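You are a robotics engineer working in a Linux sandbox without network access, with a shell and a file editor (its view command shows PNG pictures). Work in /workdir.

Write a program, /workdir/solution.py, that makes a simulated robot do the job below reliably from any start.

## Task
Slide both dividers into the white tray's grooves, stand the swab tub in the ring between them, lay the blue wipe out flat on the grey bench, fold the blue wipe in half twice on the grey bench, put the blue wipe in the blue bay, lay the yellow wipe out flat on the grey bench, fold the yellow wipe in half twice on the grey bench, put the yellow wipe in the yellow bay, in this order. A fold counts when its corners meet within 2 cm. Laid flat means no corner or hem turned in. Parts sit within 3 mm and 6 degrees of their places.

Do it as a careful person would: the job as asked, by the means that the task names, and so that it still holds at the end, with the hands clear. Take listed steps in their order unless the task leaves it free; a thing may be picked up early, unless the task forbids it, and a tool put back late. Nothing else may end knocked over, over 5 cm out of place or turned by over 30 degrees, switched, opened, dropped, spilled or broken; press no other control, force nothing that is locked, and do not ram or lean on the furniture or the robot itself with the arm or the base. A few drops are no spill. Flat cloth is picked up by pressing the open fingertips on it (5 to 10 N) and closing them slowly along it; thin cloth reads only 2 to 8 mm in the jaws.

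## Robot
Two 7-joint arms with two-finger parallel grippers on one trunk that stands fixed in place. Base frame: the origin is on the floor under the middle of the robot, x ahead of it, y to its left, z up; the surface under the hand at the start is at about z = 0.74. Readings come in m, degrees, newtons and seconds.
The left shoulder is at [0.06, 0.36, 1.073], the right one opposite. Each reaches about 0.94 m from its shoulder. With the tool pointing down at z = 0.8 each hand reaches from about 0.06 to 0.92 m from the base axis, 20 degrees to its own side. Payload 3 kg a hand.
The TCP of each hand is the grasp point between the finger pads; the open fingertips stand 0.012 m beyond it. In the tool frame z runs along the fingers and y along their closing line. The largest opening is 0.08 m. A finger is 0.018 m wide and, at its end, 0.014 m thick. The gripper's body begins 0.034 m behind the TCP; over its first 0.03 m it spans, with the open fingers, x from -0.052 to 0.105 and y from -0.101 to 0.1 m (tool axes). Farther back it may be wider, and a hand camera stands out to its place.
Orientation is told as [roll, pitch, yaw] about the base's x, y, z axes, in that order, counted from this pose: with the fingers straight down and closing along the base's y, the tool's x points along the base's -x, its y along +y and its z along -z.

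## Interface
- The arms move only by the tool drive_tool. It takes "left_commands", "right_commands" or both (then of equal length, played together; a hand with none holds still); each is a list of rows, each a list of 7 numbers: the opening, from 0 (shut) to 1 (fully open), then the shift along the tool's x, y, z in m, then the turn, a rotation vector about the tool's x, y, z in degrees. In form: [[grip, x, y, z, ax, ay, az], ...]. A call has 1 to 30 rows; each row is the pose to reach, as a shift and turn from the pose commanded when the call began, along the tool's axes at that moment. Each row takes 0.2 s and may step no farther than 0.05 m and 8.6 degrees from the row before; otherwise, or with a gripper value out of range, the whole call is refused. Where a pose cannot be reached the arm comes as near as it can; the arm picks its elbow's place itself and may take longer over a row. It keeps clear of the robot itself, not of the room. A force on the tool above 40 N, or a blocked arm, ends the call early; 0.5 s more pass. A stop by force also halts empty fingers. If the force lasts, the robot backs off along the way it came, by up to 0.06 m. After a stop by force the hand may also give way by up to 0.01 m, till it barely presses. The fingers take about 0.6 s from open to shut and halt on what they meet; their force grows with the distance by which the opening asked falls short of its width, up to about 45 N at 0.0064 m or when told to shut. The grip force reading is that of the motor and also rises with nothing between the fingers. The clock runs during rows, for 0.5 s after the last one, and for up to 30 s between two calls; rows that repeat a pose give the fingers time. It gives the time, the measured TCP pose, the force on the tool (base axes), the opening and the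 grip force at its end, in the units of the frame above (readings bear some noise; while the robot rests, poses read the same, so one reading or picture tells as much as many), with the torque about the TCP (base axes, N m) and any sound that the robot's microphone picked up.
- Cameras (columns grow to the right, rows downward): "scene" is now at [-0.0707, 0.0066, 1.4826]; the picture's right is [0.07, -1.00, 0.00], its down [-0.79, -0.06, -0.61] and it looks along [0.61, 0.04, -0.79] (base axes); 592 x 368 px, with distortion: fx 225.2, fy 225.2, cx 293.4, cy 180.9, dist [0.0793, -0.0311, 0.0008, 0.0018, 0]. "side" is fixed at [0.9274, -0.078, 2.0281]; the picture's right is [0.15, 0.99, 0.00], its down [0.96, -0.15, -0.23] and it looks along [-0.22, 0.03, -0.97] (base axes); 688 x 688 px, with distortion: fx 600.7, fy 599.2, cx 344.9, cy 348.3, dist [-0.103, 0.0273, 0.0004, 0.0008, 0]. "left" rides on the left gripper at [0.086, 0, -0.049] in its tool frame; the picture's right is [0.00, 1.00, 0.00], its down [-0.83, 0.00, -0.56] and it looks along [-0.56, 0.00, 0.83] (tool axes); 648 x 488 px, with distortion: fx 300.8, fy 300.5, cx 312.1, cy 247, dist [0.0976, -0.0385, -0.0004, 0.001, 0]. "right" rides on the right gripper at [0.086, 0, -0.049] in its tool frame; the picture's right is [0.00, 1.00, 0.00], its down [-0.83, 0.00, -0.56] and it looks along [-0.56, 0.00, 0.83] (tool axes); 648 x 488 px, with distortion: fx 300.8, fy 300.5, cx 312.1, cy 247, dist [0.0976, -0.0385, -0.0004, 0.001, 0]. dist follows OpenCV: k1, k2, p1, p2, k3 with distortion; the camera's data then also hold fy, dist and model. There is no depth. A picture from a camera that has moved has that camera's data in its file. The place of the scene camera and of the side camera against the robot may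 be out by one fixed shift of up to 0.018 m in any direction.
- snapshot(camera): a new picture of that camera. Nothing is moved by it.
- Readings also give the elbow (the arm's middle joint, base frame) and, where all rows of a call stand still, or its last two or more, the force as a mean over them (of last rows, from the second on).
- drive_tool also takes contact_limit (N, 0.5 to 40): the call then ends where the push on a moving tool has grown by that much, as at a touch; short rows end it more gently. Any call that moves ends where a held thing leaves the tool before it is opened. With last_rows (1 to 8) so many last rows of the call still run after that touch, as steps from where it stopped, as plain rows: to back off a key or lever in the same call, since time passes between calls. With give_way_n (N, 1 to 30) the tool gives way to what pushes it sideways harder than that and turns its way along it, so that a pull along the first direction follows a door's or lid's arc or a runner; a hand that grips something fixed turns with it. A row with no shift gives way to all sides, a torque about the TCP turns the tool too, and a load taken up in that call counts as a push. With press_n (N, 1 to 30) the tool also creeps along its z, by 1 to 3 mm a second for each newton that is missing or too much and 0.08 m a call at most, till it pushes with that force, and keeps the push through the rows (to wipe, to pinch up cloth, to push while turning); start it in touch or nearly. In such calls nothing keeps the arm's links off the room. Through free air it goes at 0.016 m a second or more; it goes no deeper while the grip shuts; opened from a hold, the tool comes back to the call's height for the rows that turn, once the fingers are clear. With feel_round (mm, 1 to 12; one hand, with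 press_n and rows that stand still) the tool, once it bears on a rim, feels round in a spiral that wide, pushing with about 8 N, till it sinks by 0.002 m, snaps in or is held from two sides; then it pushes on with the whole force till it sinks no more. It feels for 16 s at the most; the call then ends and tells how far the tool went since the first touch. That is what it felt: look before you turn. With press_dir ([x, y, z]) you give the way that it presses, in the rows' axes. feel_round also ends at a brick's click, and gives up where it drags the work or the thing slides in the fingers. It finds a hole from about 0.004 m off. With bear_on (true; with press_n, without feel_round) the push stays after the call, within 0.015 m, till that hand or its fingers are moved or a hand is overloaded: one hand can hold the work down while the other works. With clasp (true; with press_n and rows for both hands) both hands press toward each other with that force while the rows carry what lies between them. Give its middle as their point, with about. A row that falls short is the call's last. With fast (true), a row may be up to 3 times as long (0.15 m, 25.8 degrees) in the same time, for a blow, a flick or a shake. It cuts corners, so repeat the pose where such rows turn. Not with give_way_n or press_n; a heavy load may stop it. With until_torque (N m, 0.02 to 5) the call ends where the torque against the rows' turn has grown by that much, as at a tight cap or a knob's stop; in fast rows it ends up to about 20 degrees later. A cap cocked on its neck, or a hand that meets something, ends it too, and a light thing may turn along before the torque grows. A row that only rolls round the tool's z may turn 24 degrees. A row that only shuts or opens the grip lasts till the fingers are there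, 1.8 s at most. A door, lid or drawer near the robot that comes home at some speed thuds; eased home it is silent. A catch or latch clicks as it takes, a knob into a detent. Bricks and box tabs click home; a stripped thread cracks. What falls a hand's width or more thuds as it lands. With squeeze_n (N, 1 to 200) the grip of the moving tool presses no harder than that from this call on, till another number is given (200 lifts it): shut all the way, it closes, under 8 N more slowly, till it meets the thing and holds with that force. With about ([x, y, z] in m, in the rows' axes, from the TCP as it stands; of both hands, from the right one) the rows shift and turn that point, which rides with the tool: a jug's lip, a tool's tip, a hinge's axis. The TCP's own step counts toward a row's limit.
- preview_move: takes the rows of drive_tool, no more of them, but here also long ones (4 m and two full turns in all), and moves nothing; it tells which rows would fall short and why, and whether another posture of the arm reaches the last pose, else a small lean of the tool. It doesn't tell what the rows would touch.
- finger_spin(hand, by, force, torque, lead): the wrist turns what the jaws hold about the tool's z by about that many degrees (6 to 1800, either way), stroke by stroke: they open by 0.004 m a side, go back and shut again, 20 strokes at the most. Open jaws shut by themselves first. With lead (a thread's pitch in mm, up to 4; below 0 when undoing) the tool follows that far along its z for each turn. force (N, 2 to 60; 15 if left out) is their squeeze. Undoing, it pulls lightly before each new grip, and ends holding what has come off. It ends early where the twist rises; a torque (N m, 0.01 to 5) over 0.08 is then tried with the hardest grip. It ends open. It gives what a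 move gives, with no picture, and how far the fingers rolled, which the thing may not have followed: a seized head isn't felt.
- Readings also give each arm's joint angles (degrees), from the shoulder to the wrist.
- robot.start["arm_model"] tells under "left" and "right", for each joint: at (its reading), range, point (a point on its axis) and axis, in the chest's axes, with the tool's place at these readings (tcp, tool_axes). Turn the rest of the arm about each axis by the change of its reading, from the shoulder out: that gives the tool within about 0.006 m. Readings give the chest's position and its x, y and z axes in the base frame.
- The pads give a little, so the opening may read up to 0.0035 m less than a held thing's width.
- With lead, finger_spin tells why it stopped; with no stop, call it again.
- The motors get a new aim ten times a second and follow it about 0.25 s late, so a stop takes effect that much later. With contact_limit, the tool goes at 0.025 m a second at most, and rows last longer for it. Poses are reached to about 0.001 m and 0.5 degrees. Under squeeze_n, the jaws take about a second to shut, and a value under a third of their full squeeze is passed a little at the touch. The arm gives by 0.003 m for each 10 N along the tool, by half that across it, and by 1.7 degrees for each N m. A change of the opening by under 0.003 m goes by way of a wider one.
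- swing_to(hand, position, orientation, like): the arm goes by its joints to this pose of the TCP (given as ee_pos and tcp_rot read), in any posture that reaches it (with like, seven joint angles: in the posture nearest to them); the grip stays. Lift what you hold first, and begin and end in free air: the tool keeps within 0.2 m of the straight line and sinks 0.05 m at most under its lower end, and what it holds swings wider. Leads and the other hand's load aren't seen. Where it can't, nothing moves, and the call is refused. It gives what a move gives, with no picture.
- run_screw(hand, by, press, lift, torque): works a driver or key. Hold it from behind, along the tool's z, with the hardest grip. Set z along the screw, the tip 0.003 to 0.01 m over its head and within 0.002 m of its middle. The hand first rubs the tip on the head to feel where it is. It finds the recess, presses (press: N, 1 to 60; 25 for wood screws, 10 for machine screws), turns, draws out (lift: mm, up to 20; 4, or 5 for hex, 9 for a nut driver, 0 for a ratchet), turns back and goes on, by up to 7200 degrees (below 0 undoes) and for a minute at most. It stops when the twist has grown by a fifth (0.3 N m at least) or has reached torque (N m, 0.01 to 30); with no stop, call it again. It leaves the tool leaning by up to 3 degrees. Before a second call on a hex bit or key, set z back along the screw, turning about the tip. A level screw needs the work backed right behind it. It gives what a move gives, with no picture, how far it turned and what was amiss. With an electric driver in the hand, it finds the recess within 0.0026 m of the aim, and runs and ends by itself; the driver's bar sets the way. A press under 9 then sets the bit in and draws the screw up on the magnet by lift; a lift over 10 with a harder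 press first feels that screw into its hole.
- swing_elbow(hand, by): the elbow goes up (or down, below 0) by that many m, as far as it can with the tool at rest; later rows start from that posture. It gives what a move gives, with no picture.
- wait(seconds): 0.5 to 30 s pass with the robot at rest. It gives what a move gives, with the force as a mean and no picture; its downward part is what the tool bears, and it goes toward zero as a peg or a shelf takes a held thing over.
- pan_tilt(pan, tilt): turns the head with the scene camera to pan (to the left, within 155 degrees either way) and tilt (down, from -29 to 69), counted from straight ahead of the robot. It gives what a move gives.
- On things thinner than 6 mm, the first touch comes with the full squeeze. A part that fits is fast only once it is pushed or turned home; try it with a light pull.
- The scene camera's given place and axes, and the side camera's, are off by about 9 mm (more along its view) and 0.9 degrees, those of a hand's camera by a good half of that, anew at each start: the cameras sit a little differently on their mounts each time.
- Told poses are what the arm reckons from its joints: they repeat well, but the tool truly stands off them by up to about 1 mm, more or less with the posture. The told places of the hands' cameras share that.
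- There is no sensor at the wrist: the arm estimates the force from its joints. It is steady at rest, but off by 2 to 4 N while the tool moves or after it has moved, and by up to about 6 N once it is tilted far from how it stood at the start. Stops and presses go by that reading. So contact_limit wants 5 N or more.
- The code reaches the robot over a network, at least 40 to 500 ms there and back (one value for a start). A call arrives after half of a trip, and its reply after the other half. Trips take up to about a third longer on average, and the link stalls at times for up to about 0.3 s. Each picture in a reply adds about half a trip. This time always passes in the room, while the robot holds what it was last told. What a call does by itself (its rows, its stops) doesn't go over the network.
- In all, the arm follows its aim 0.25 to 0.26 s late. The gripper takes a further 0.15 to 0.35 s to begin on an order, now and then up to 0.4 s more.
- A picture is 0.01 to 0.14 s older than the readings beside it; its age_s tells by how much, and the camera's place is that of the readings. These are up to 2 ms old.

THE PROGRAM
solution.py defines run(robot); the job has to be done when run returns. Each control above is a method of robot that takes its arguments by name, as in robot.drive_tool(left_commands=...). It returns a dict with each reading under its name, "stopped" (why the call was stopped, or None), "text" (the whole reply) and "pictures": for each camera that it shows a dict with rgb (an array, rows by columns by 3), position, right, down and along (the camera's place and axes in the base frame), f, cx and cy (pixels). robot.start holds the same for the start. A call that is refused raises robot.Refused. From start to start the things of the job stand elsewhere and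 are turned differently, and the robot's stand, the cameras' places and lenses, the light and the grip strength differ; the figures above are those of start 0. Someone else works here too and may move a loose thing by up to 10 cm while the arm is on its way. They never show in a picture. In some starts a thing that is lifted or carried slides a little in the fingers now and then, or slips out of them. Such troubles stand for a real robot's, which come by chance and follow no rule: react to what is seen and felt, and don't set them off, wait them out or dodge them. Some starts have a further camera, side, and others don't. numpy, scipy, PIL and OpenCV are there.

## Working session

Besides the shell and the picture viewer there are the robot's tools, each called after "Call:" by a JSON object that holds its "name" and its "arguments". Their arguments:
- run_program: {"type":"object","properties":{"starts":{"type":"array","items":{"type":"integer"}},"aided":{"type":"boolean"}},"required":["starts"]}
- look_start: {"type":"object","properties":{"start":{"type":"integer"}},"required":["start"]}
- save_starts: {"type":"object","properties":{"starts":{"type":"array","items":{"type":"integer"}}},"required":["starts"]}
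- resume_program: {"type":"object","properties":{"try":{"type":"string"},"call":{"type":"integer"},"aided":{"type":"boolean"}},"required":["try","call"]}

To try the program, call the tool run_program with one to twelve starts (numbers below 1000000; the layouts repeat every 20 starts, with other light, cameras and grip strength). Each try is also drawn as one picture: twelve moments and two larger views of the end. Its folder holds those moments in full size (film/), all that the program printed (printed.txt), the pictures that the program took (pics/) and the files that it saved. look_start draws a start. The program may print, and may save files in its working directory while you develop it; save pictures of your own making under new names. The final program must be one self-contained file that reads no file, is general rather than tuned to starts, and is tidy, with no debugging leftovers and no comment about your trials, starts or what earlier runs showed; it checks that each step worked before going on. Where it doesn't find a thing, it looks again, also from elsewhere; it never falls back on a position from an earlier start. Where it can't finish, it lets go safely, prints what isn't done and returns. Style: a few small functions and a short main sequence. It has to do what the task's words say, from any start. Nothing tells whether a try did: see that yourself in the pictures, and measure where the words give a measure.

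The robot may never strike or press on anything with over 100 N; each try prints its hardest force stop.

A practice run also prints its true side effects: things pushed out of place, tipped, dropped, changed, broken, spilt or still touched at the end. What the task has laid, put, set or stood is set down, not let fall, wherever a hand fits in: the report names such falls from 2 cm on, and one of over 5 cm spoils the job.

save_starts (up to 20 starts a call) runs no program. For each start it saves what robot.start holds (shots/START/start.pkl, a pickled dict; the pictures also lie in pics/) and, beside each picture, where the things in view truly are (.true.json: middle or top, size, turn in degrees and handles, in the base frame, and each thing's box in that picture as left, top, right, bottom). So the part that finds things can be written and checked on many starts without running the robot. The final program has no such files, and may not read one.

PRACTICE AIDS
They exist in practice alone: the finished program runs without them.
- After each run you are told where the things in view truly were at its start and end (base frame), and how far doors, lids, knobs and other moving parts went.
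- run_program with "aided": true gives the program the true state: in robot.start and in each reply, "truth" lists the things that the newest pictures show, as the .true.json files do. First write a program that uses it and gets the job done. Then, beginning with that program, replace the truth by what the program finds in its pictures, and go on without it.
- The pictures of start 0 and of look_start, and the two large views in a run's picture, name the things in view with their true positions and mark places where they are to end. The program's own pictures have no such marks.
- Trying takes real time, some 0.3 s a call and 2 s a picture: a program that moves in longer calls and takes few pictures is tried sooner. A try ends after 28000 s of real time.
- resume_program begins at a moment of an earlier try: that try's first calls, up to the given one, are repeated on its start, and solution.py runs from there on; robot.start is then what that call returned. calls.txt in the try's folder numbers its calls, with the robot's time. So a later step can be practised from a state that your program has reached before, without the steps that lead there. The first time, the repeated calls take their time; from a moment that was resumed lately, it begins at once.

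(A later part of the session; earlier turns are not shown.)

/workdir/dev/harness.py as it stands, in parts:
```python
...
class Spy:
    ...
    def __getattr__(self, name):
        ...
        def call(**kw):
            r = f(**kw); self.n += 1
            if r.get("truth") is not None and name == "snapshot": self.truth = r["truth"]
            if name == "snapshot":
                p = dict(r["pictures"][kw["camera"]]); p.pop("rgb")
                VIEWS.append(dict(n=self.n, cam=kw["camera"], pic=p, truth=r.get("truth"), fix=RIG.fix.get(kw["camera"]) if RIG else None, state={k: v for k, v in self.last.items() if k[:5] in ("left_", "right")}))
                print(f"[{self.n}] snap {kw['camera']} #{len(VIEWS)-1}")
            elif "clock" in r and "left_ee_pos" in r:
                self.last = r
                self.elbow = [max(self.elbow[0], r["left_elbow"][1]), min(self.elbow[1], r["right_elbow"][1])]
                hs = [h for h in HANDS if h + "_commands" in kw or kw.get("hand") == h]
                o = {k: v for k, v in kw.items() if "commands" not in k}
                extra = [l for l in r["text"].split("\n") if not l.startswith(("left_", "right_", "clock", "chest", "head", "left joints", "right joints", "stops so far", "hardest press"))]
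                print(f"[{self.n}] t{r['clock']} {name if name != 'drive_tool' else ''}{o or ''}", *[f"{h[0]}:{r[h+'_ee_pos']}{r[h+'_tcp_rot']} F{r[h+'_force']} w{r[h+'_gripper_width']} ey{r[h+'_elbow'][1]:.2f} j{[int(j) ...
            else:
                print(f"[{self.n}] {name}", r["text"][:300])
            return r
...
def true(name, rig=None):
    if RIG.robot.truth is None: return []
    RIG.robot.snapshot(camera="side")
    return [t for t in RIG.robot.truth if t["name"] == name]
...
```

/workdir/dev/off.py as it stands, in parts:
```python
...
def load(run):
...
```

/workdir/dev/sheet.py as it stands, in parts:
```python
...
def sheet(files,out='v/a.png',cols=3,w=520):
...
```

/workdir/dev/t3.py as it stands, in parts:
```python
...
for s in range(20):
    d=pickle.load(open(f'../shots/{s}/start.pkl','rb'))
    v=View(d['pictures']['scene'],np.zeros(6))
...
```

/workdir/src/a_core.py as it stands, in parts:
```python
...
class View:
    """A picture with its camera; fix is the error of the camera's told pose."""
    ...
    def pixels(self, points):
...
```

```bash
cd /workdir && cat dev/x_common.py && cat dev/x_mid.py && cat dev/x_parts.py && cat dev/sheet.py dev/off.py && ls runs
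```

```text
def pinch(rig, poses, opening=0.04, z=0.7515, rows=3, tag="", **opts):
    for h in poses: rig.opening[h] = opening
    rig.follow({h: [shifted(p, UP * (0.81 - p[2, 3])), shifted(p, UP * (0.772 - p[2, 3]))] for h, p in poses.items()})
    rig.follow({h: [shifted(p, UP * (z - p[2, 3]))] for h, p in poses.items()}, step=0.005)
    f = [rig.state[h + "_force"][2] for h in poses]
    rig.grip(list(poses), 0.0, rows, **opts)
    note("pinch", tag, "F", f, [rig.state[h + "_force"][2] for h in poses], "z", [float(rig.place(h)[2]) for h in poses], "w", [rig.width(h) for h in poses])

def top(rig, c):
    rig.opening["left"] = OPEN
    rig.follow({"left": [shifted(rig.pose("left"), 0.06 * UP), viewpoint([c[0], c[1], BENCH], c[2], -90, 25)], "right": [shifted(rig.pose("right"), 0.06 * UP), tool([0.42, -0.32, 0.98], 45)]})
    rig.look("left")

def preview(rig, paths):
    cmds = {h + "_commands": [row(rig.opening[h], rig.pose(h), p) for p in ps] for h, ps in paths.items()}
    return rig.robot.preview_move(**cmds)["text"]

def fold1(rig, way=1):
    C, m = corners_of("yellow", "flat")
    a, b = (C[1] + C[2]) / 2, (C[0] + C[3]) / 2
    e = unit(at_height(b - a, 0)); d = way * np.cross(UP, e)
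    P = {"left": tool(a + 0.018 * e, heading(e)), "right": tool(b - 0.018 * e, heading(-e))}
    pinch(rig, P)
    P = {h: rig.pose(h) for h in HANDS}
    rig.follow({h: [shifted(P[h], 0.135 * UP), shifted(P[h], 0.135 * UP + 0.1 * d)] for h in HANDS}, step=0.025)
    rig.follow({h: [shifted(P[h], z * UP + s * d) for s, z in ((0.07, 0.10), (-0.02, 0.03), (-0.07, 0.006))] for h in HANDS}, step=0.02)
    rig.grip(HANDS, 0.04, 1)
    rig.follow({h: [shifted(rig.pose(h), 0.06 * UP)] for h in HANDS})

def pair(centre, half, theta, lean=0):
    e = np.array([-np.sin(np.radians(theta)), np.cos(np.radians(theta)), 0])
    return {h: tool(np.array(centre) + SIDE[h] * half * e, theta - 90 * SIDE[h], -lean) for h in HANDS}

def square_of(colour, tag=""):
    """centre and the corner-stack position of the folded wipe"""
    t = true(colour + " wipe")[0]
    C = np.array(t["own_corners"])
    note(tag, "spread", [int(round(1000 * np.linalg.norm(C[i] - C[j]))) for i, j in ((0, 1), (1, 2), (2, 3), (3, 0), (0, 2), (1, 3))], t["lies_open"], t["top_z"])
    print(t)
    return np.array(t["centre"]), C.mean(0)

def turned(v, deg):
    return Rotation.from_euler("z", deg, degrees=True).apply(v)

def view_from(rig, hand, c, d=0.2):
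    rig.opening[hand] = OPEN
    rig.move(hand, shifted(rig.pose(hand), 0.05 * UP), viewpoint(at_height(c, BENCH), d, 0, 25))
    rig.look(hand)

def carry_test(rig, hand, colour, angle, dist, ridge_along, op=0.04, z=0.7535, tag=""):
    """pinch dist from the centre, at angle from the corner stack's direction; hang; drag-lay towards -x"""
    m, c = square_of(colour, "before " + tag)
    u = turned(unit(at_height(c - m, 0)), angle)
    yaw = wrap(heading(u) + (0 if ridge_along else 90) + 40 * SIDE[hand], 180) - 40 * SIDE[hand]
    pinch(rig, {hand: tool(m + dist * u, yaw)}, op, z)
    p = rig.pose(hand)
    L = dist + (0.085 if angle % 90 == 0 else 0.06)
    rig.move(hand, shifted(p, 0.7 * L * UP - 0.3 * L * u), shifted(p, (L + 0.03) * UP - L * u), step=0.025)
    rig.look(hand)
    rig.move(hand, shifted(p, (L - 0.01) * UP - L * u), shifted(p, 0.3 * L * UP - 0.35 * L * u), shifted(p, 0.01 * UP), shifted(p, -0.001 * UP), step=0.02)
    rig.grip([hand], op, 2)
    rig.move(hand, shifted(rig.pose(hand), 0.04 * UP))
    view_from(rig, hand, m)

WORK = np.array([0.42, 0.1, 0.0])
def axis(theta):
    return np.array([np.cos(np.radians(theta)), np.sin(np.radians(theta)), 0])

def spread_aided(rig):
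    t = true("yellow wipe")[0]; C, m = np.array(t["own_corners"]), np.array(t["centre"])
    P = {}
    for h, i in (("left", 2), ("right", 3)):
        d = unit(at_height(m - C[i], 0))
        P[h] = tool(C[i] + 0.022 * d, heading(d))
    pinch(rig, P)
    rig.follow({h: [shifted(rig.pose(h), 0.28 * UP)] for h in HANDS})
    def both(*pts, half=0.106):
        return {h: [tool([x, WORK[1] + SIDE[h] * half, z], -SIDE[h] * 45) for x, z in pts] for h in HANDS}
    rig.follow(both((0.62, 1.03)))
    rig.follow(both((0.60, 0.98), (0.46, 0.82), (0.38, 0.77), (0.33, 0.757), (0.33, 0.7525)), step=0.025)
    rig.grip(HANDS, 0.06, 2)
    rig.follow({h: [shifted(rig.pose(h), 0.06 * UP)] for h in HANDS})

def fold_at(rig, centre, half, theta, lean, theta2, way, end, **kw):
    pinch(rig, pair(centre, half, theta, lean), **kw)
    d = way * axis(theta2)
    steps = [(at_height(centre, 0.89), theta), (end - 0.11 * d + 0.89 * UP, theta2)]
    rig.follow({h: [pair(c, half, th, lean)[h] for c, th in steps] for h in HANDS}, step=0.025)
    if half < 0.07:
        rig.look("left"); rig.look("right"); square_of("yellow", "hang")
    rig.follow({h: [pair(end + s * d + (0.754 + z) * UP, half, theta2, lean)[h] for s, z in ((-0.08, 0.10), (0.01, 0.03), (0.06, 0.006))] for h in HANDS}, step=0.02)
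    rig.grip(HANDS, 0.04, 1)
    rig.follow({h: [shifted(rig.pose(h), 0.06 * UP)] for h in HANDS})

def two_folds(rig, **kw):
    C, m = corners_of("yellow", "flat")
    a, b = (C[1] + C[2]) / 2, (C[0] + C[3]) / 2
    fold_at(rig, (a + b) / 2, gap(a, b) / 2 - 0.018, heading(a - b) - 90, 0, -45, -1, WORK)
    C, m = corners_of("yellow", "fold1")
    e = unit(at_height(C[1] + C[2] - C[0] - C[3], 0))
    theta = heading(e)
    centre = C.mean(0) + 0.061 * axis(theta + 90)
    rig.follow({h: [pair(at_height(centre, 0.82), 0.09, th, 5)[h] for th in (-15, 15, theta)] for h in HANDS})
    fold_at(rig, centre, 0.045, theta, 5, 0, -1, WORK, **kw)
    rig.follow({"left": [tool([0.42, 0.25, 0.85], -70), tool([0.45, 0.36, 1.0], -30)], "right": [tool([0.4, 0.02, 0.85], 70), tool([0.4, 0.02, 0.87], 30)]})
    view_from(rig, "right", WORK)

WORK = np.array([0.44, 0.05, 0.0])
def first_fold(rig, **kw):
    C, m = corners_of("yellow", "flat")
    a, b = (C[1] + C[2]) / 2, (C[0] + C[3]) / 2
    fold_at(rig, (a + b) / 2, gap(a, b) / 2 - 0.018, heading(a - b) - 90, 0, 0, -1, WORK, **kw)

def taco_test(rig, hand, yaw, op=0.08, z=0.7535, off=(0, 0, 0), tag=""):
    m, c = square_of("yellow", "before " + tag)
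    pinch(rig, {hand: tool(m + off, yaw)}, op, z, rows=5)
    p = rig.pose(hand)
    rig.move(hand, shifted(p, 0.1 * UP), step=0.025)
    rig.look(hand); square_of("yellow", "lifted w%.4f" % rig.width(hand))
    rig.move(hand, shifted(p, 0.01 * UP), shifted(p, -0.002 * UP), step=0.02)
    rig.grip([hand], op, 4)
    rig.move(hand, shifted(rig.pose(hand), 0.04 * UP))
    view_from(rig, hand, m)

def both(rig, steps, **kw):
    return rig.follow({h: [s[h] for s in steps] for h in HANDS}, **kw)

def rise(rig, by=0.06):
    rig.follow({h: [shifted(rig.pose(h), by * UP)] for h in HANDS})

def vecs(tag):
    t = true("yellow wipe")[0]; C = np.array(t["own_corners"]); print(t)
    note(tag, *[f"{i}{j}:{np.round(1000 * (C[j] - C[i])).astype(int).tolist()}".replace(" ", "") for i, j in ((0, 1), (3, 2), (1, 2), (0, 3))], t["lies_open"], t["top_z"])
    return C, np.array(t["centre"])

def spread2(rig, smooth):
    t = true("yellow wipe")[0]; C, m = np.array(t["own_corners"]), np.array(t["centre"])
    P = {}
    for h, i in (("left", 2), ("right", 3)):
        d = unit(at_height(m - C[i], 0))
        P[h] = tool(C[i] + 0.022 * d, heading(d))
    pinch(rig, P)
    rig.follow({h: [shifted(rig.pose(h), 0.28 * UP)] for h in HANDS})
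    def at(y, z, th=-90, half=0.106, x=0.43):
        return {h: p @ frame([0, 0, 0], -45 * SIDE[h]) for h, p in pair([x, y, z], half, th).items()}
    both(rig, [at(0.05, 1.03, 0, x=0.55), at(0, 1.03, -30, x=0.5), at(-0.04, 1.03, -60, x=0.46), at(-0.09, 1.03)])
    both(rig, [at(-0.07, 0.98), at(0.07, 0.82), at(0.15, 0.77), at(0.22, 0.757), at(0.22, 0.7525)], step=0.025)
    rig.grip(HANDS, 0.04, 2)
    if smooth == 1:
        both(rig, [at(0.24, 0.753, half=0.126)], step=0.005)
    elif smooth == 2:
        rig.grip(HANDS, 0.08, 3)
    rise(rig, 0.03)
    if smooth == 3:
        C, m = vecs("laid")
        rig.opening = {h: 0.0 for h in HANDS}
        both(rig, [at(0.18, 0.78, half=0.07), at(0.18, 0.765, half=0.07)])
        both(rig, [at(0.18, 0.753, half=0.07), at(0.25, 0.753, half=0.135)], step=0.008)
        rise(rig, 0.03)
    rig.opening = {h: OPEN for h in HANDS}
    rig.follow({"left": [tool([0.55, 0.2, 0.9], -150)], "right": [viewpoint([0.43, 0.11, BENCH], 0.3, 0, 0)]})
    rig.look("right")

def fold_by(rig, centre, half, theta, lean, d, end, opening, z, tag):
    pinch(rig, pair(centre, half, theta, lean), opening, z, rows=5)
    L = 0.125 - opening / 2
    both(rig, [pair(at_height(centre, 0.784 + L), half, theta, lean), pair(end - 0.11 * d + (0.784 + L) * UP, half, theta, lean)], step=0.025)
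    if half < 0.07:
        rig.look("left"); rig.look("right")
    vecs("hang")
    both(rig, [pair(end + s * d + (0.754 + z) * UP, half, theta, lean) for s, z in ((-0.08, L - 0.005), (0.0, 0.03), (0.05, 0.006))], step=0.02)
    rig.grip(HANDS, opening, 1)
    rise(rig)

def spread3(rig):
    t = true("yellow wipe")[0]; C, m = np.array(t["own_corners"]), np.array(t["centre"])
    P = {}
    for h, i in (("left", 2), ("right", 3)):
        d = unit(at_height(m - C[i], 0))
        P[h] = tool(C[i] + 0.022 * d, heading(d))
    pinch(rig, P)
    rig.follow({h: [shifted(rig.pose(h), 0.26 * UP)] for h in HANDS})
    def at(x, z, half=0.106):
        return {h: tool([x, 0.03 + SIDE[h] * half, z], -45 * SIDE[h]) for h in HANDS}
    both(rig, [at(0.6, 1.01)])
    both(rig, [at(0.58, 0.97), at(0.45, 0.82), at(0.38, 0.77), at(0.32, 0.757), at(0.32, 0.7525)], step=0.025)
    rig.grip(HANDS, 0.04, 2)
    both(rig, [at(0.30, 0.753, 0.126)], step=0.005)
    rise(rig, 0.04)


def mism(rig, pairs):
    t = true("yellow wipe")[0]; C = np.array(t["own_corners"])
    l, r = rig.place("left"), rig.place("right")
    e = unit(at_height(l - r, 0)); d = np.cross(e, UP)
    out = []
    for i, j in pairs:
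        if l[2] > 0.85:
            out.append((C[j, 2] - C[i, 2], (C[i] - C[j]) @ e))
        else:
            out.append(((C[i] + C[j] - l - r) @ d, (C[i] - C[j]) @ e))
    return str(np.round(1000 * np.array(out)).astype(int).tolist()).replace(" ", "")

def quiet_pinch(rig, poses, opening, z):
    for h in poses: rig.opening[h] = opening
    rig.follow({h: [shifted(p, UP * (0.79 - p[2, 3])), shifted(p, UP * (0.77 - p[2, 3]))] for h, p in poses.items()})
    rig.follow({h: [shifted(p, UP * (z - p[2, 3]))] for h, p in poses.items()}, step=0.005)

def trials(rig, where, pairs, variants, lean, z, theta2, end):
    for n, (op, off) in enumerate(variants):
        c, half, th = where()
        quiet_pinch(rig, pair(c + off * axis(th), half, th, lean), op, z)
        s = ["op%d off%d" % (1000 * op, 1000 * off), "pre", mism(rig, pairs)]
        rig.grip(HANDS, 0, 5)
        s += ["shut", mism(rig, pairs), "w", [round(1000 * rig.width(h), 1) for h in HANDS], "F", [round(rig.state[h + "_force"][2]) for h in HANDS]]
        P = pair(at_height(c + off * axis(th), z), half, th, lean)
        both(rig, [{h: shifted(p, 0.03 * UP) for h, p in P.items()}], step=0.015)
        s += ["up", mism(rig, pairs)]
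        if n == len(variants) - 1:
            rig.look("right")
            break
        both(rig, [{h: shifted(p, 0.001 * UP) for h, p in P.items()}], step=0.008)
        rig.grip(HANDS, min(op + 0.02, OPEN), 4)
        rise(rig, 0.03)
        note(*s)
    L = 0.125 - op / 2
    d = -axis(theta2)
    both(rig, [pair(at_height(c, 0.784 + L), half, th, lean)] + [pair(end - 0.09 * d + (0.784 + L) * UP, half, t, lean) for t in np.linspace(th, theta2, 5)[1:]], step=0.025)
    note(*s, "hang", mism(rig, pairs))
    both(rig, [pair(end + s * d + (0.754 + z) * UP, half, theta2, lean) for s, z in ((-0.08, L - 0.005), (0.0, 0.03), (0.05, 0.006))], step=0.02)
    rig.grip(HANDS, op, 1)
    rise(rig, 0.08)
    rig.look("right")

def experiment(rig):
    k = [0, 2, 3, 4, 7].index(layout(rig))
    spread3(rig)
    vecs("flat")
    def where1():
        C = np.array(true("yellow wipe")[0]["own_corners"])
        a, b = (C[1] + C[2]) / 2, (C[0] + C[3]) / 2
        return (a + b) / 2, gap(a, b) / 2 - 0.022, heading(a - b) - 90
    op = (0.04, 0.08)[k % 2]
    trials(rig, where1, ((1, 2), (0, 3)), [(op, 0), (op, 0.004), (op, -0.004), (op, 0)], 0, 0.752, -75, np.array([0.43, 0.03, 0]))
    C, m = vecs("fold1")
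    both(rig, [pair([0.45, 0.03, 0.83], 0.1, t, 3) for t in (-45, -15, 15)])
    def where2():
        t = true("yellow wipe")[0]; C = np.array(t["own_corners"])
        th = heading(C[1] + C[2] - C[0] - C[3])
        return C.mean(0) + 0.063 * axis(th + 90), 0.046, th
    trials(rig, where2, ((1, 0), (2, 3)), [(0.08, 0), (0.08, 0.004), (0.08, 0)], 9, 0.753, 10, np.array([0.45, 0.03, 0]))
    rig.follow({"left": [tool([0.55, 0.2, 0.85], -70), tool([0.6, 0.3, 0.95], -30)], "right": [tool([0.45, 0.0, 0.85], 70), tool([0.45, 0.02, 0.87], 30)]})
    view_from(rig, "right", [0.45, 0.03])
    vecs("fold2"); square_of("yellow")

def experiment(rig):
    tray = find_tray(rig)
    print("tray", tray[:3, 3], heading(tray[:3, 0]))
    insert_divider(rig, tray, GROOVES[0], 2)
    insert_divider(rig, tray, GROOVES[1], 1)
    stand_tub(rig, tray)
    rig.travel("right", tool([0.4, -0.4, 1.05]))
    over = placed(tray, [-0.04, 0.15, 0.2])
    calibrate(rig, "left", tray, [tool(over, -20), tool(over, -85, -10), tool(over, -150)], 0.0005)
import sys,cv2,numpy as np,glob,os
def sheet(files,out='v/a.png',cols=3,w=520):
    ims=[]
    for f in files:
        im=cv2.imread(f) if isinstance(f,str) else f
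        h=int(round(w*im.shape[0]/im.shape[1]))
        im=cv2.resize(im,(w,h),interpolation=cv2.INTER_AREA if w<im.shape[1] else cv2.INTER_CUBIC)
        if isinstance(f,str): cv2.putText(im,os.path.basename(f)[:-4],(4,16),0,0.5,(0,255,255),1)
        ims.append(im)
    H=max(i.shape[0] for i in ims)
    ims=[cv2.copyMakeBorder(i,0,H-i.shape[0],0,0,cv2.BORDER_CONSTANT) for i in ims]
    cols=min(cols,len(ims))
    while len(ims)%cols: ims.append(ims[0]*0)
    cv2.imwrite(out,np.vstack([np.hstack(ims[i:i+cols]) for i in range(0,len(ims),cols)]))
if __name__=='__main__':
    sheet(sys.argv[3:],cols=int(sys.argv[1]),w=int(sys.argv[2]))
import glob,pickle,json,sys,os
for f in sorted(glob.glob('/workdir/src/[a-y]_*.py')): exec(open(f).read())
np.set_printoptions(precision=4,suppress=True,linewidth=200)
sys.path.insert(0,'/workdir/dev')
from sheet import sheet
def load(run):
    d=glob.glob(f'/workdir/runs/{run}')[0]
    V=pickle.load(open(d+'/views.pkl','rb'))
    files=sorted([f for f in glob.glob(d+'/pics/*.png')],key=lambda f:int(os.path.basename(f).split('_')[0]))
    files=files[len(files)-len(V):]
    for v,f in zip(V,files):
        assert v['cam'] in f,(v['cam'],f)
        v['file']=f
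    return V
def view(v):
    return View(dict(v['pic'],rgb=cv2.imread(v['file'])[...,::-1]),v['fix'] if v['fix'] is not None else np.zeros(6))
002_start0
003_start0
003_start1
003_start13
003_start2
004_start0
004_start12
004_start13
004_start17
005_start0
006_start0
006_start2
006_start3
006_start4
006_start7
006_start8
007_start7
008_start7
009_start7
010_start0
010_start2
010_start3
010_start4
010_start7
010_start8
011_start0
011_start2
011_start3
011_start4
011_start7
012_start0
012_start2
012_start3
012_start4
012_start7
013_start0
013_start2
014_start0
014_start2
014_start3
014_start4
015_start0
015_start2
015_start3
015_start4
```

View /workdir/start0/pics/000_side.png

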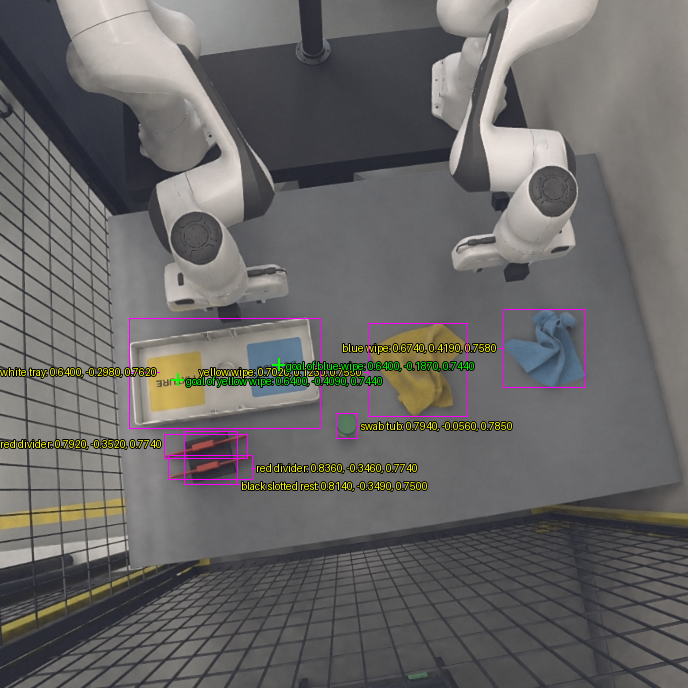

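View /workdir/v/a.png

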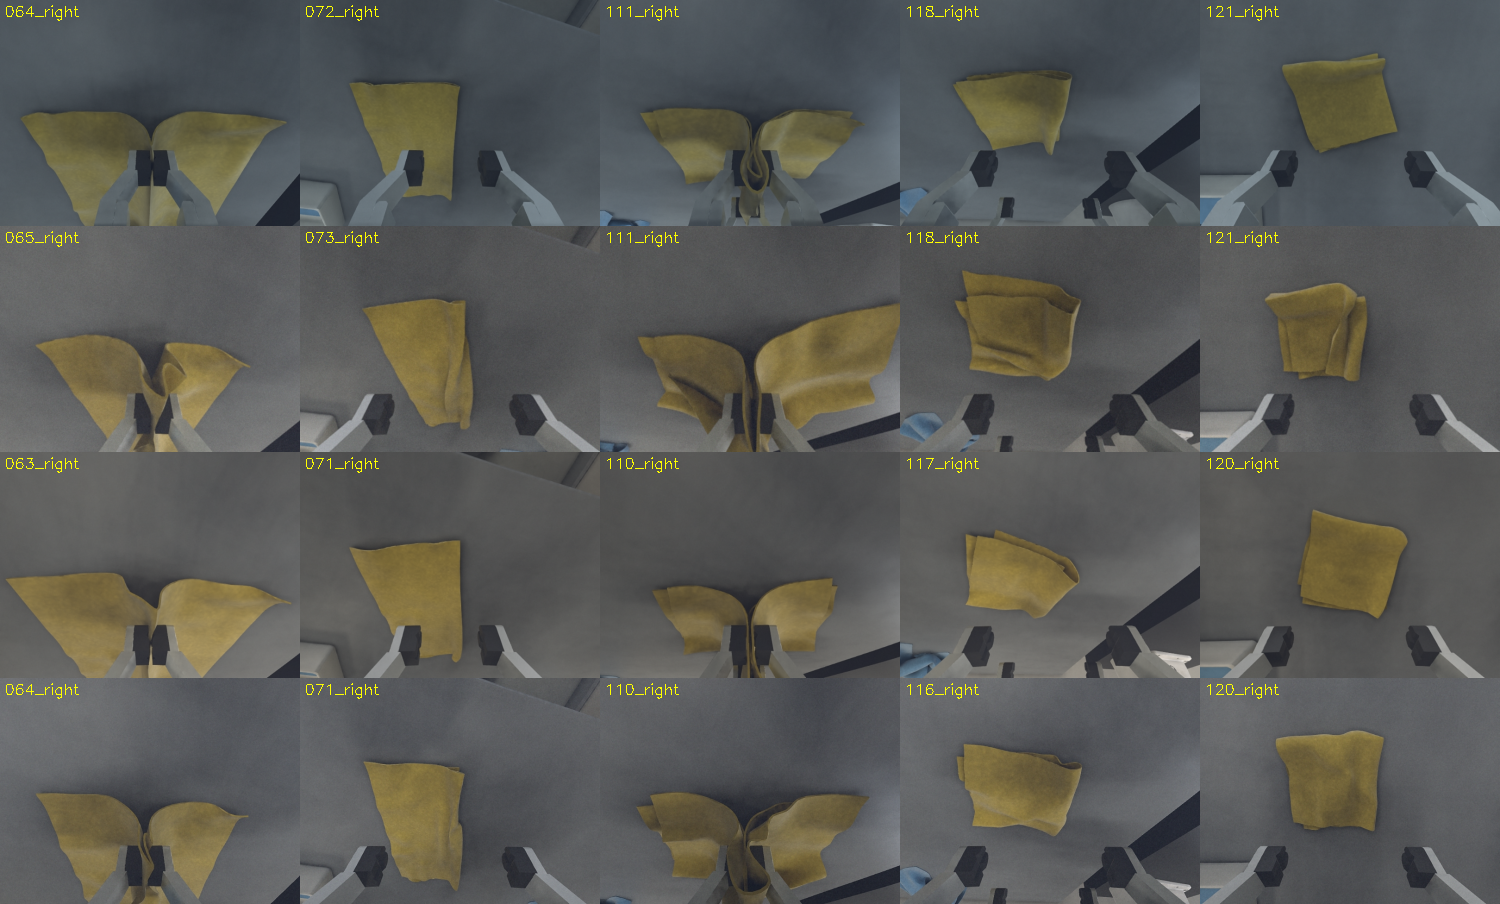

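```bash
cd /workdir && for s in 0 2 3 4; do echo "== $s"; cat runs/015_start$s/printed.txt | cut -c1-220; done
```

```text
== 0
pinch  F [6.4, 4.5] [7.5, 3.7] z [0.7538, 0.7546] w [0.0029, 0.002]
flat 01:[-5,243,-9] 32:[-9,242,-11] 12:[-240,-5,1] 03:[-236,-4,3] 0.97 0.753
op40 off0 pre [[0,-2],[-1,-3]] shut [[-1,-4],[0,-3]] w [2.0, 2.0] F [4, 2] up [[-1,-3],[-2,-4]]
op40 off4 pre [[-9,-3],[-9,-4]] shut [[-5,-3],[-1,-3]] w [2.0, 2.2] F [5, 6] up [[-3,-3],[-1,-4]]
op40 off-4 pre [[7,-3],[7,-2]] shut [[0,-2],[3,-4]] w [2.2, 2.2] F [5, 4] up [[-3,-3],[-3,-3]]
op40 off0 pre [[-1,1],[-1,2]] shut [[-1,2],[6,2]] w [2.2, 2.2] F [6, 5] up [[-2,-2],[-3,-3]] hang [[-1,-5],[1,-3]]
fold1 01:[236,60,-7] 32:[238,61,0] 12:[3,5,-3] 03:[1,4,-10] 0.5 0.754
op80 off0 pre [[-4,-1],[2,-1]] shut [[-4,2],[9,3]] w [4.8, 4.0] F [4, 8] up [[-2,3],[10,6]]
op80 off4 pre [[-14,-1],[-2,3]] shut [[-15,-2],[-2,0]] w [7.5, 6.8] F [1, 8] up [[-12,-9],[0,-7]]
op80 off0 pre [[-5,-2],[5,2]] shut [[-5,-2],[6,1]] w [6.4, 7.7] F [4, 9] up [[-6,-3],[7,2]] hang [[-3,-2],[14,15]]
fold2 01:[12,8,3] 32:[18,14,-4] 12:[6,6,-2] 03:[0,0,5] 0.25 0.771
 spread [15, 9, 23, 5, 23, 15] 0.25 0.771
real 366 elbows [0.3651, -0.3599]
== 2
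pinch  F [4.5, 3.6] [4.6, 3.4] z [0.7544, 0.754] w [0.0027, 0.0019]
flat 01:[-10,242,-5] 32:[-9,236,-11] 12:[-239,-1,3] 03:[-240,5,9] 0.98 0.755
op80 off0 pre [[-3,-8],[0,-14]] shut [[-1,-10],[1,-13]] w [3.2, 2.7] F [6, 3] up [[-4,-7],[4,-13]]
op80 off4 pre [[-9,-9],[-7,-13]] shut [[-11,-11],[-18,-14]] w [3.8, 2.5] F [6, 5] up [[-15,-7],[-19,-17]]
op80 off-4 pre [[7,-8],[9,-12]] shut [[-7,-11],[6,-9]] w [3.4, 3.4] F [4, 5] up [[1,-8],[3,-10]]
op80 off0 pre [[-2,-12],[1,-16]] shut [[-2,-12],[10,-15]] w [4.6, 2.7] F [7, 4] up [[-3,-10],[14,-12]] hang [[3,-13],[7,-30]]
fold1 01:[218,108,1] 32:[209,69,0] 12:[10,6,-2] 03:[19,45,-1] 0.44 0.768
op80 off0 pre [[-22,15],[21,-16]] shut [[-14,25],[14,-20]] w [0.0, 4.4] F [4, 6] up [[-14,34],[14,-9]]
op80 off4 pre [[-29,15],[12,-16]] shut [[-27,19],[11,-15]] w [69.9, 63.0] F [0, 2] up [[-27,19],[11,-16]]
op80 off0 pre [[-21,14],[19,-17]] shut [[-21,20],[11,-21]] w [0.0, 5.7] F [0, 2] up [[-19,25],[8,-18]] hang [[-20,21],[10,-4]]
fold2 01:[-3,18,11] 32:[26,-14,5] 12:[12,7,-2] 03:[-17,39,4] 0.21 0.781
 spread [21, 14, 30, 43, 28, 26] 0.21 0.781
real 364 elbows [0.3782, -0.3459]
== 3
pinch  F [5.7, 5.7] [6.0, 5.5] z [0.7541, 0.754] w [0.0032, 0.0022]
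flat 01:[-7,245,0] 32:[-7,243,-11] 12:[-243,0,2] 03:[-243,2,13] 0.98 0.754
op40 off0 pre [[-1,-7],[1,-9]] shut [[-1,-4],[5,-8]] w [2.2, 2.2] F [6, 5] up [[-4,-4],[2,-6]]
op40 off4 pre [[-9,-3],[-8,-3]] shut [[-4,-2],[0,-4]] w [2.2, 2.2] F [6, 6] up [[-2,-2],[1,-5]]
op40 off-4 pre [[7,-6],[8,-10]] shut [[-1,-4],[6,-7]] w [2.2, 2.2] F [4, 7] up [[-6,-2],[3,-5]]
op40 off0 pre [[-1,-8],[-1,-12]] shut [[-2,-7],[6,-9]] w [10.6, 2.2] F [6, 7] up [[8,-11],[4,-14]] hang [[9,-8],[2,-8]]
fold1 01:[229,85,2] 32:[228,93,2] 12:[7,13,0] 03:[8,5,0] 0.51 0.762
op80 off0 pre [[-13,-6],[9,3]] shut [[-9,-2],[9,4]] w [3.5, 8.0] F [5, 8] up [[-7,3],[2,1]]
op80 off4 pre [[-15,1],[-6,-3]] shut [[-13,1],[-7,-3]] w [3.8, 5.4] F [14, 8] up [[-15,-1],[-6,-7]]
op80 off0 pre [[-2,5],[3,-1]] shut [[0,3],[6,-1]] w [4.5, 6.4] F [5, 9] up [[2,7],[8,3]] hang [[-2,6],[1,-13]]
fold2 01:[16,6,7] 32:[3,-11,3] 12:[11,2,-3] 03:[24,19,1] 0.26 0.772
 spread [18, 12, 12, 31, 28, 16] 0.26 0.772
real 360 elbows [0.3618, -0.3599]
== 4
pinch  F [4.4, 2.2] [4.1, 3.1] z [0.7537, 0.754] w [0.0025, 0.0019]
flat 01:[5,242,-3] 32:[8,239,-6] 12:[-237,13,3] 03:[-240,16,6] 0.96 0.75
op80 off0 pre [[-2,-6],[1,-10]] shut [[-5,-7],[-1,-9]] w [3.2, 2.9] F [6, 3] up [[-2,-7],[-3,-10]]
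op80 off4 pre [[-8,-7],[-9,-11]] shut [[-18,-11],[-18,-12]] w [3.4, 2.9] F [5, 4] up [[-19,-11],[-11,-13]]
op80 off-4 pre [[8,-14],[7,-18]] shut [[21,-18],[3,-20]] w [4.0, 3.0] F [5, 3] up [[23,-22],[-1,-24]]
op80 off0 pre [[0,-12],[1,-17]] shut [[5,-14],[0,-16]] w [2.5, 3.6] F [5, 5] up [[-2,-10],[0,-14]] hang [[1,-11],[1,-13]]
fold1 01:[234,63,-3] 32:[234,73,1] 12:[11,17,0] 03:[11,7,-4] 0.47 0.766
op80 off0 pre [[-15,-11],[14,-1]] shut [[-8,9],[18,17]] w [2.5, 4.0] F [2, 5] up [[-7,14],[14,19]]
op80 off4 pre [[-19,-3],[2,2]] shut [[-17,8],[4,13]] w [2.5, 7.2] F [4, 6] up [[-20,1],[1,5]]
op80 off0 pre [[-13,-3],[9,1]] shut [[-13,6],[9,9]] w [3.2, 3.6] F [3, 6] up [[-19,1],[4,4]] hang [[-12,4],[1,-5]]
fold2 01:[3,-6,0] 32:[8,-10,0] 12:[9,15,0] 03:[4,19,0] 0.25 0.769
 spread [7, 17, 13, 19, 15, 25] 0.25 0.769
real 428 elbows [0.3671, -0.3493]
```

```bash
cd /workdir && ls shots/0 shots/0/pics && cat > dev/crum.py <<'E'
exec(open('/workdir/dev/off.py').read())
ims=[]
for s in range(20):
    st=pickle.load(open(f'shots/{s}/start.pkl','rb'))
    cam='side' if 'side' in st['pictures'] else 'scene'
    T=json.load(open(glob.glob(f'shots/{s}/pics/*{cam}.true.json')[0]))
    T=T if isinstance(T,list) else T.get('things',T)
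    v=View(st['pictures'][cam],np.zeros(6))
    xs,ys=np.meshgrid(np.arange(0.95,0.22,-0.002),np.arange(0.62,-0.25,-0.002),indexing='ij')
    px=v.pixels(np.stack([xs,ys,xs*0+0.745],-1)).astype(np.float32)
    im=cv2.remap(np.ascontiguousarray(st['pictures'][cam]['rgb'][...,::-1]),px,None,cv2.INTER_CUBIC)
    for t in T:
        if 'own_corners' in t:
            for i,c in enumerate(t['own_corners']):
                p=(int((0.62-c[1])/0.002),int((0.95-c[0])/0.002))
                cv2.circle(im,p,2,(0,0,255),-1); cv2.putText(im,f"{i}",p,0,0.5,(255,255,255),1)
    cv2.putText(im,f"{s} {cam}",(5,350),0,0.6,(0,255,255),1)
    ims.append(im)
sheet(ims,cols=5,w=380)
E
python3 dev/crum.py
```

```text
shots/0:
pics
start.pkl

shots/0/pics:
000_left.json
000_left.png
000_left.true.json
000_right.json
000_right.png
000_right.true.json
000_scene.json
000_scene.png
000_scene.true.json
000_side.json
000_side.png
000_side.true.json
```

View /workdir/v/a.png

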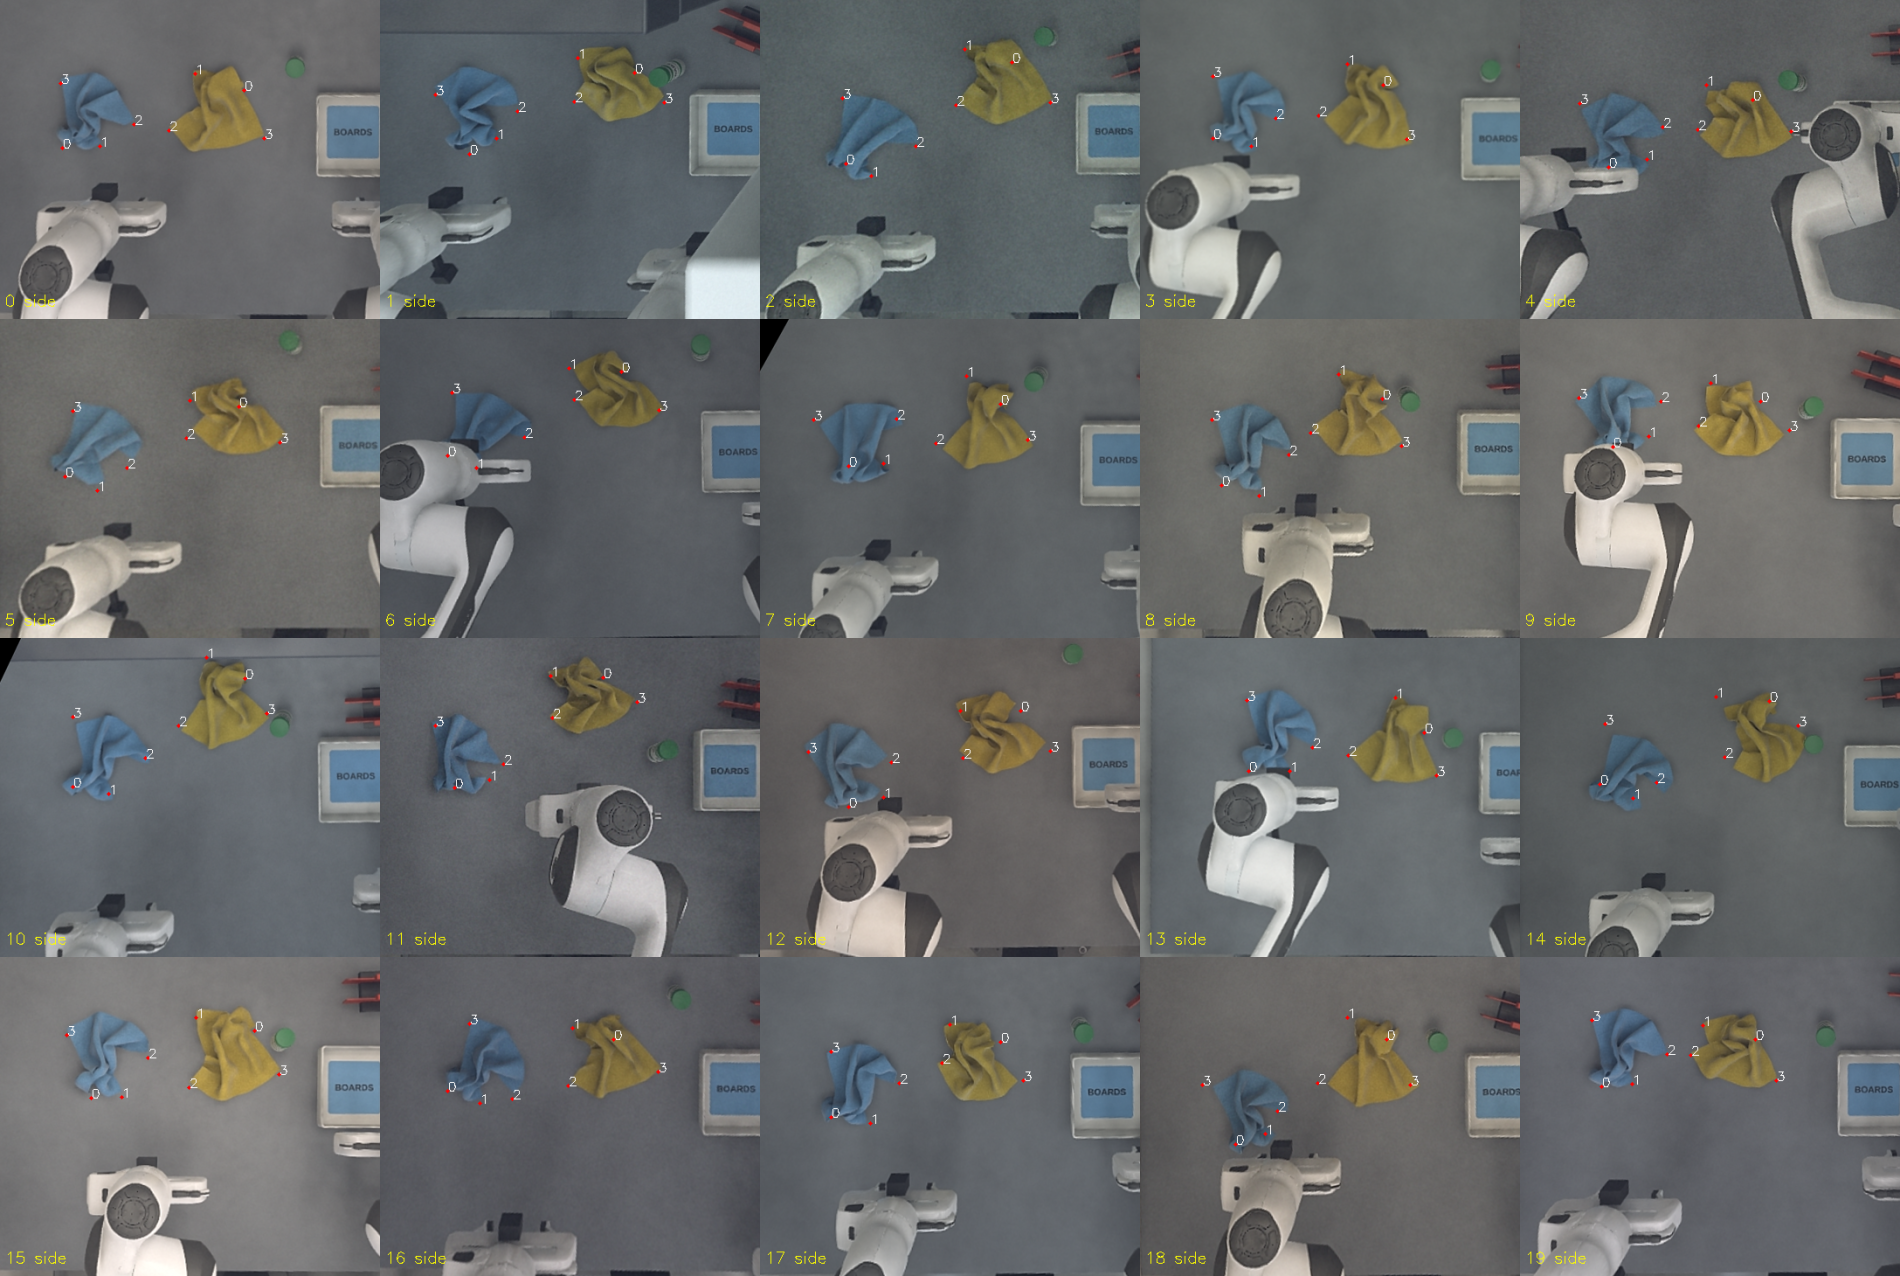

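```bash
cd /workdir && sed -n 1,22p runs/015_start0/log.txt | grep -v "^{" | cut -c1-330; sed -n 1,12p runs/015_start3/log.txt | grep -v "^{" | cut -c1-330 | tail -6
```

```text
[1] snap side #0
[2] t3.0  l:[0.66,0.2141,0.7723][0.0,-0.1,-64.8] F[0.5,0.4,-0.5] w0.04 ey0.33 j[5,39,8,110,-10,31,-44] r:[0.6438,0.0346,0.7715][0.1,-0.2,56.8] F[-0.8,-0.8,0.1] w0.04 ey-0.23 j[22,52,14,86,-16,43,-13]
[3] t4.7  l:[0.6589,0.2126,0.7537][-0.1,-0.1,-64.7] F[1.2,0.3,6.4] w0.04 ey0.32 j[5,41,8,109,-10,29,-44] r:[0.6446,0.034,0.7538][-0.2,0.1,56.8] F[-0.7,-1.1,4.5] w0.04 ey-0.23 j[22,54,13,85,-16,42,-13]
[4] t11.9  l:[0.6593,0.2124,0.7538][0.0,0.1,-64.6] F[0.6,-0.7,7.5] w0.0029 ey0.32 j[5,41,7,109,-10,29,-43] r:[0.6446,0.0347,0.7546][0.1,0.0,56.8] F[-0.7,-1.1,3.7] w0.002 ey-0.23 j[22,54,13,85,-16,42,-13]
pinch  F [6.4, 4.5] [7.5, 3.7] z [0.7538, 0.7546] w [0.0029, 0.002]
[5] t14.0  l:[0.6584,0.2129,1.0107][-0.1,0.1,-64.5] F[0.0,-0.4,-1.5] w0.0029 ey0.34 j[2,15,12,107,-4,57,-48] r:[0.6438,0.0358,1.0121][0.2,0.3,56.8] F[0.6,-1.3,-0.8] w0.002 ey-0.26 j[19,32,18,82,-10,66,-16]
[6] t15.4  l:[0.5996,0.1322,1.0102][0.0,-0.2,-45.3] F[1.3,-6.2,-1.8] w0.0029 ey0.32 j[8,10,14,115,-3,54,-20] r:[0.5998,-0.0742,1.0094][0.1,-0.2,44.9] F[0.5,8.2,-1.0] w0.0022 ey-0.30 j[12,14,16,109,-4,56,-13]
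[7] t19.7  l:[0.3208,0.135,0.7549][0.0,-0.5,-44.9] F[-0.4,-12.2,3.0] w0.0031 ey0.25 j[36,18,0,161,-22,0,12] r:[0.3221,-0.0764,0.755][0.1,-0.6,44.9] F[-0.2,12.9,3.6] w0.0022 ey-0.24 j[37,21,4,154,-23,3,19]
[8] t23.6  l:[0.3201,0.1313,0.7564][-0.3,-0.9,-44.7] F[0.8,0.9,-0.9] w0.0398 ey0.26 j[35,18,0,161,-21,-1,12] r:[0.3226,-0.0748,0.7573][0.6,-1.5,44.6] F[-1.1,-0.6,-1.0] w0.04 ey-0.24 j[36,20,4,155,-23,2,19]
[9] t26.3  l:[0.302,0.1611,0.7536][-0.1,0.3,-45.1] F[2.5,-6.7,8.9] w0.0403 ey0.26 j[37,17,-4,166,-23,-3,11] r:[0.3007,-0.0975,0.7538][-0.4,0.9,45.3] F[2.1,7.4,11.8] w0.04 ey-0.24 j[39,19,2,158,-24,2,20]
[10] t27.5  l:[0.3,0.1635,0.7896][0.3,1.1,-45.1] F[0.3,0.8,-1.8] w0.0398 ey0.30 j[26,7,8,169,-18,5,7] r:[0.2988,-0.1009,0.789][-1.0,1.6,45.5] F[-1.3,0.2,0.2] w0.0396 ey-0.27 j[32,11,10,161,-18,9,15]
[11] snap side #1
flat 01:[-5,243,-9] 32:[-9,242,-11] 12:[-240,-5,1] 03:[-236,-4,3] 0.97 0.753
[12] snap side #2
[13] t30.2  l:[0.4037,0.1083,0.77][0.2,0.0,-88.4] F[-0.5,0.1,-0.1] w0.0398 ey0.29 j[16,21,14,148,-27,11,-31] r:[0.4086,-0.0905,0.7685][0.0,0.0,91.9] F[0.4,-0.9,-0.4] w0.0396 ey-0.28 j[15,23,16,145,-28,13,-33]
[14] t31.7  l:[0.4026,0.1088,0.754][0.2,0.0,-88.4] F[1.2,0.1,3.0] w0.0398 ey0.28 j[18,24,11,147,-29,9,-29] r:[0.4088,-0.0896,0.7537][0.0,0.0,91.4] F[-0.3,-0.4,4.2] w0.0396 ey-0.28 j[18,26,13,144,-30,12,-31]
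[15] snap side #3
[16] t35.8  l:[0.4019,0.108,0.7539][0.1,0.1,-88.3] F[0.5,-0.8,3.5] w0.002 ey0.28 j[18,24,11,147,-29,10,-29] r:[0.409,-0.0897,0.7537][-0.2,0.2,91.4] F[0.7,-0.9,2.4] w0.002 ey-0.27 j[18,26,13,144,-30,12,-30]
[17] snap side #4
[18] t37.1  l:[0.4024,0.1093,0.7802][-0.3,0.0,-88.3] F[0.9,1.8,-0.6] w0.002 ey0.29 j[13,19,17,148,-24,13,-34] r:[0.4078,-0.0906,0.7808][0.3,-0.3,91.9] F[0.5,-0.7,0.4] w0.002 ey-0.29 j[13,21,19,146,-25,15,-35]
[19] snap side #5
[6] t15.9  l:[0.5996,0.1332,1.0106][-0.1,-0.3,-44.7] F[-0.2,-5.7,-0.1] w0.0029 ey0.32 j[6,10,16,115,-3,54,-19] r:[0.5981,-0.073,1.0099][-0.1,-0.4,44.8] F[0.8,8.1,0.0] w0.0022 ey-0.30 j[13,14,16,110,-4,56,-13]
[7] t20.1  l:[0.3201,0.137,0.7543][-0.2,-0.6,-45.2] F[-0.2,-13.6,1.0] w0.0032 ey0.26 j[35,18,0,161,-24,-1,13] r:[0.3202,-0.0757,0.7553][0.3,-0.4,44.9] F[1.2,14.4,1.9] w0.0022 ey-0.24 j[37,21,5,154,-21,4,18]
[8] t23.2  l:[0.3185,0.1332,0.7559][-0.6,-1.4,-45.1] F[-1.0,0.1,0.4] w0.04 ey0.26 j[34,18,0,162,-24,-2,13] r:[0.3209,-0.0736,0.7576][0.7,-1.3,44.8] F[0.8,-0.1,1.3] w0.04 ey-0.24 j[36,20,5,155,-21,3,18]
[9] t25.2  l:[0.303,0.1615,0.7542][0.4,1.0,-44.9] F[2.3,-6.0,8.2] w0.0403 ey0.26 j[38,17,-4,165,-25,-2,13] r:[0.3008,-0.0989,0.7538][-0.3,0.9,44.8] F[2.6,7.1,10.7] w0.0406 ey-0.24 j[39,19,2,159,-23,2,20]
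[10] t26.2  l:[0.3021,0.1639,0.7904][0.7,1.6,-44.9] F[0.8,0.9,-0.8] w0.04 ey0.30 j[26,7,7,168,-18,6,7] r:[0.2999,-0.1014,0.7897][-0.8,1.7,44.8] F[1.0,0.7,-0.6] w0.04 ey-0.27 j[32,10,11,161,-16,9,15]
[11] snap side #1
```

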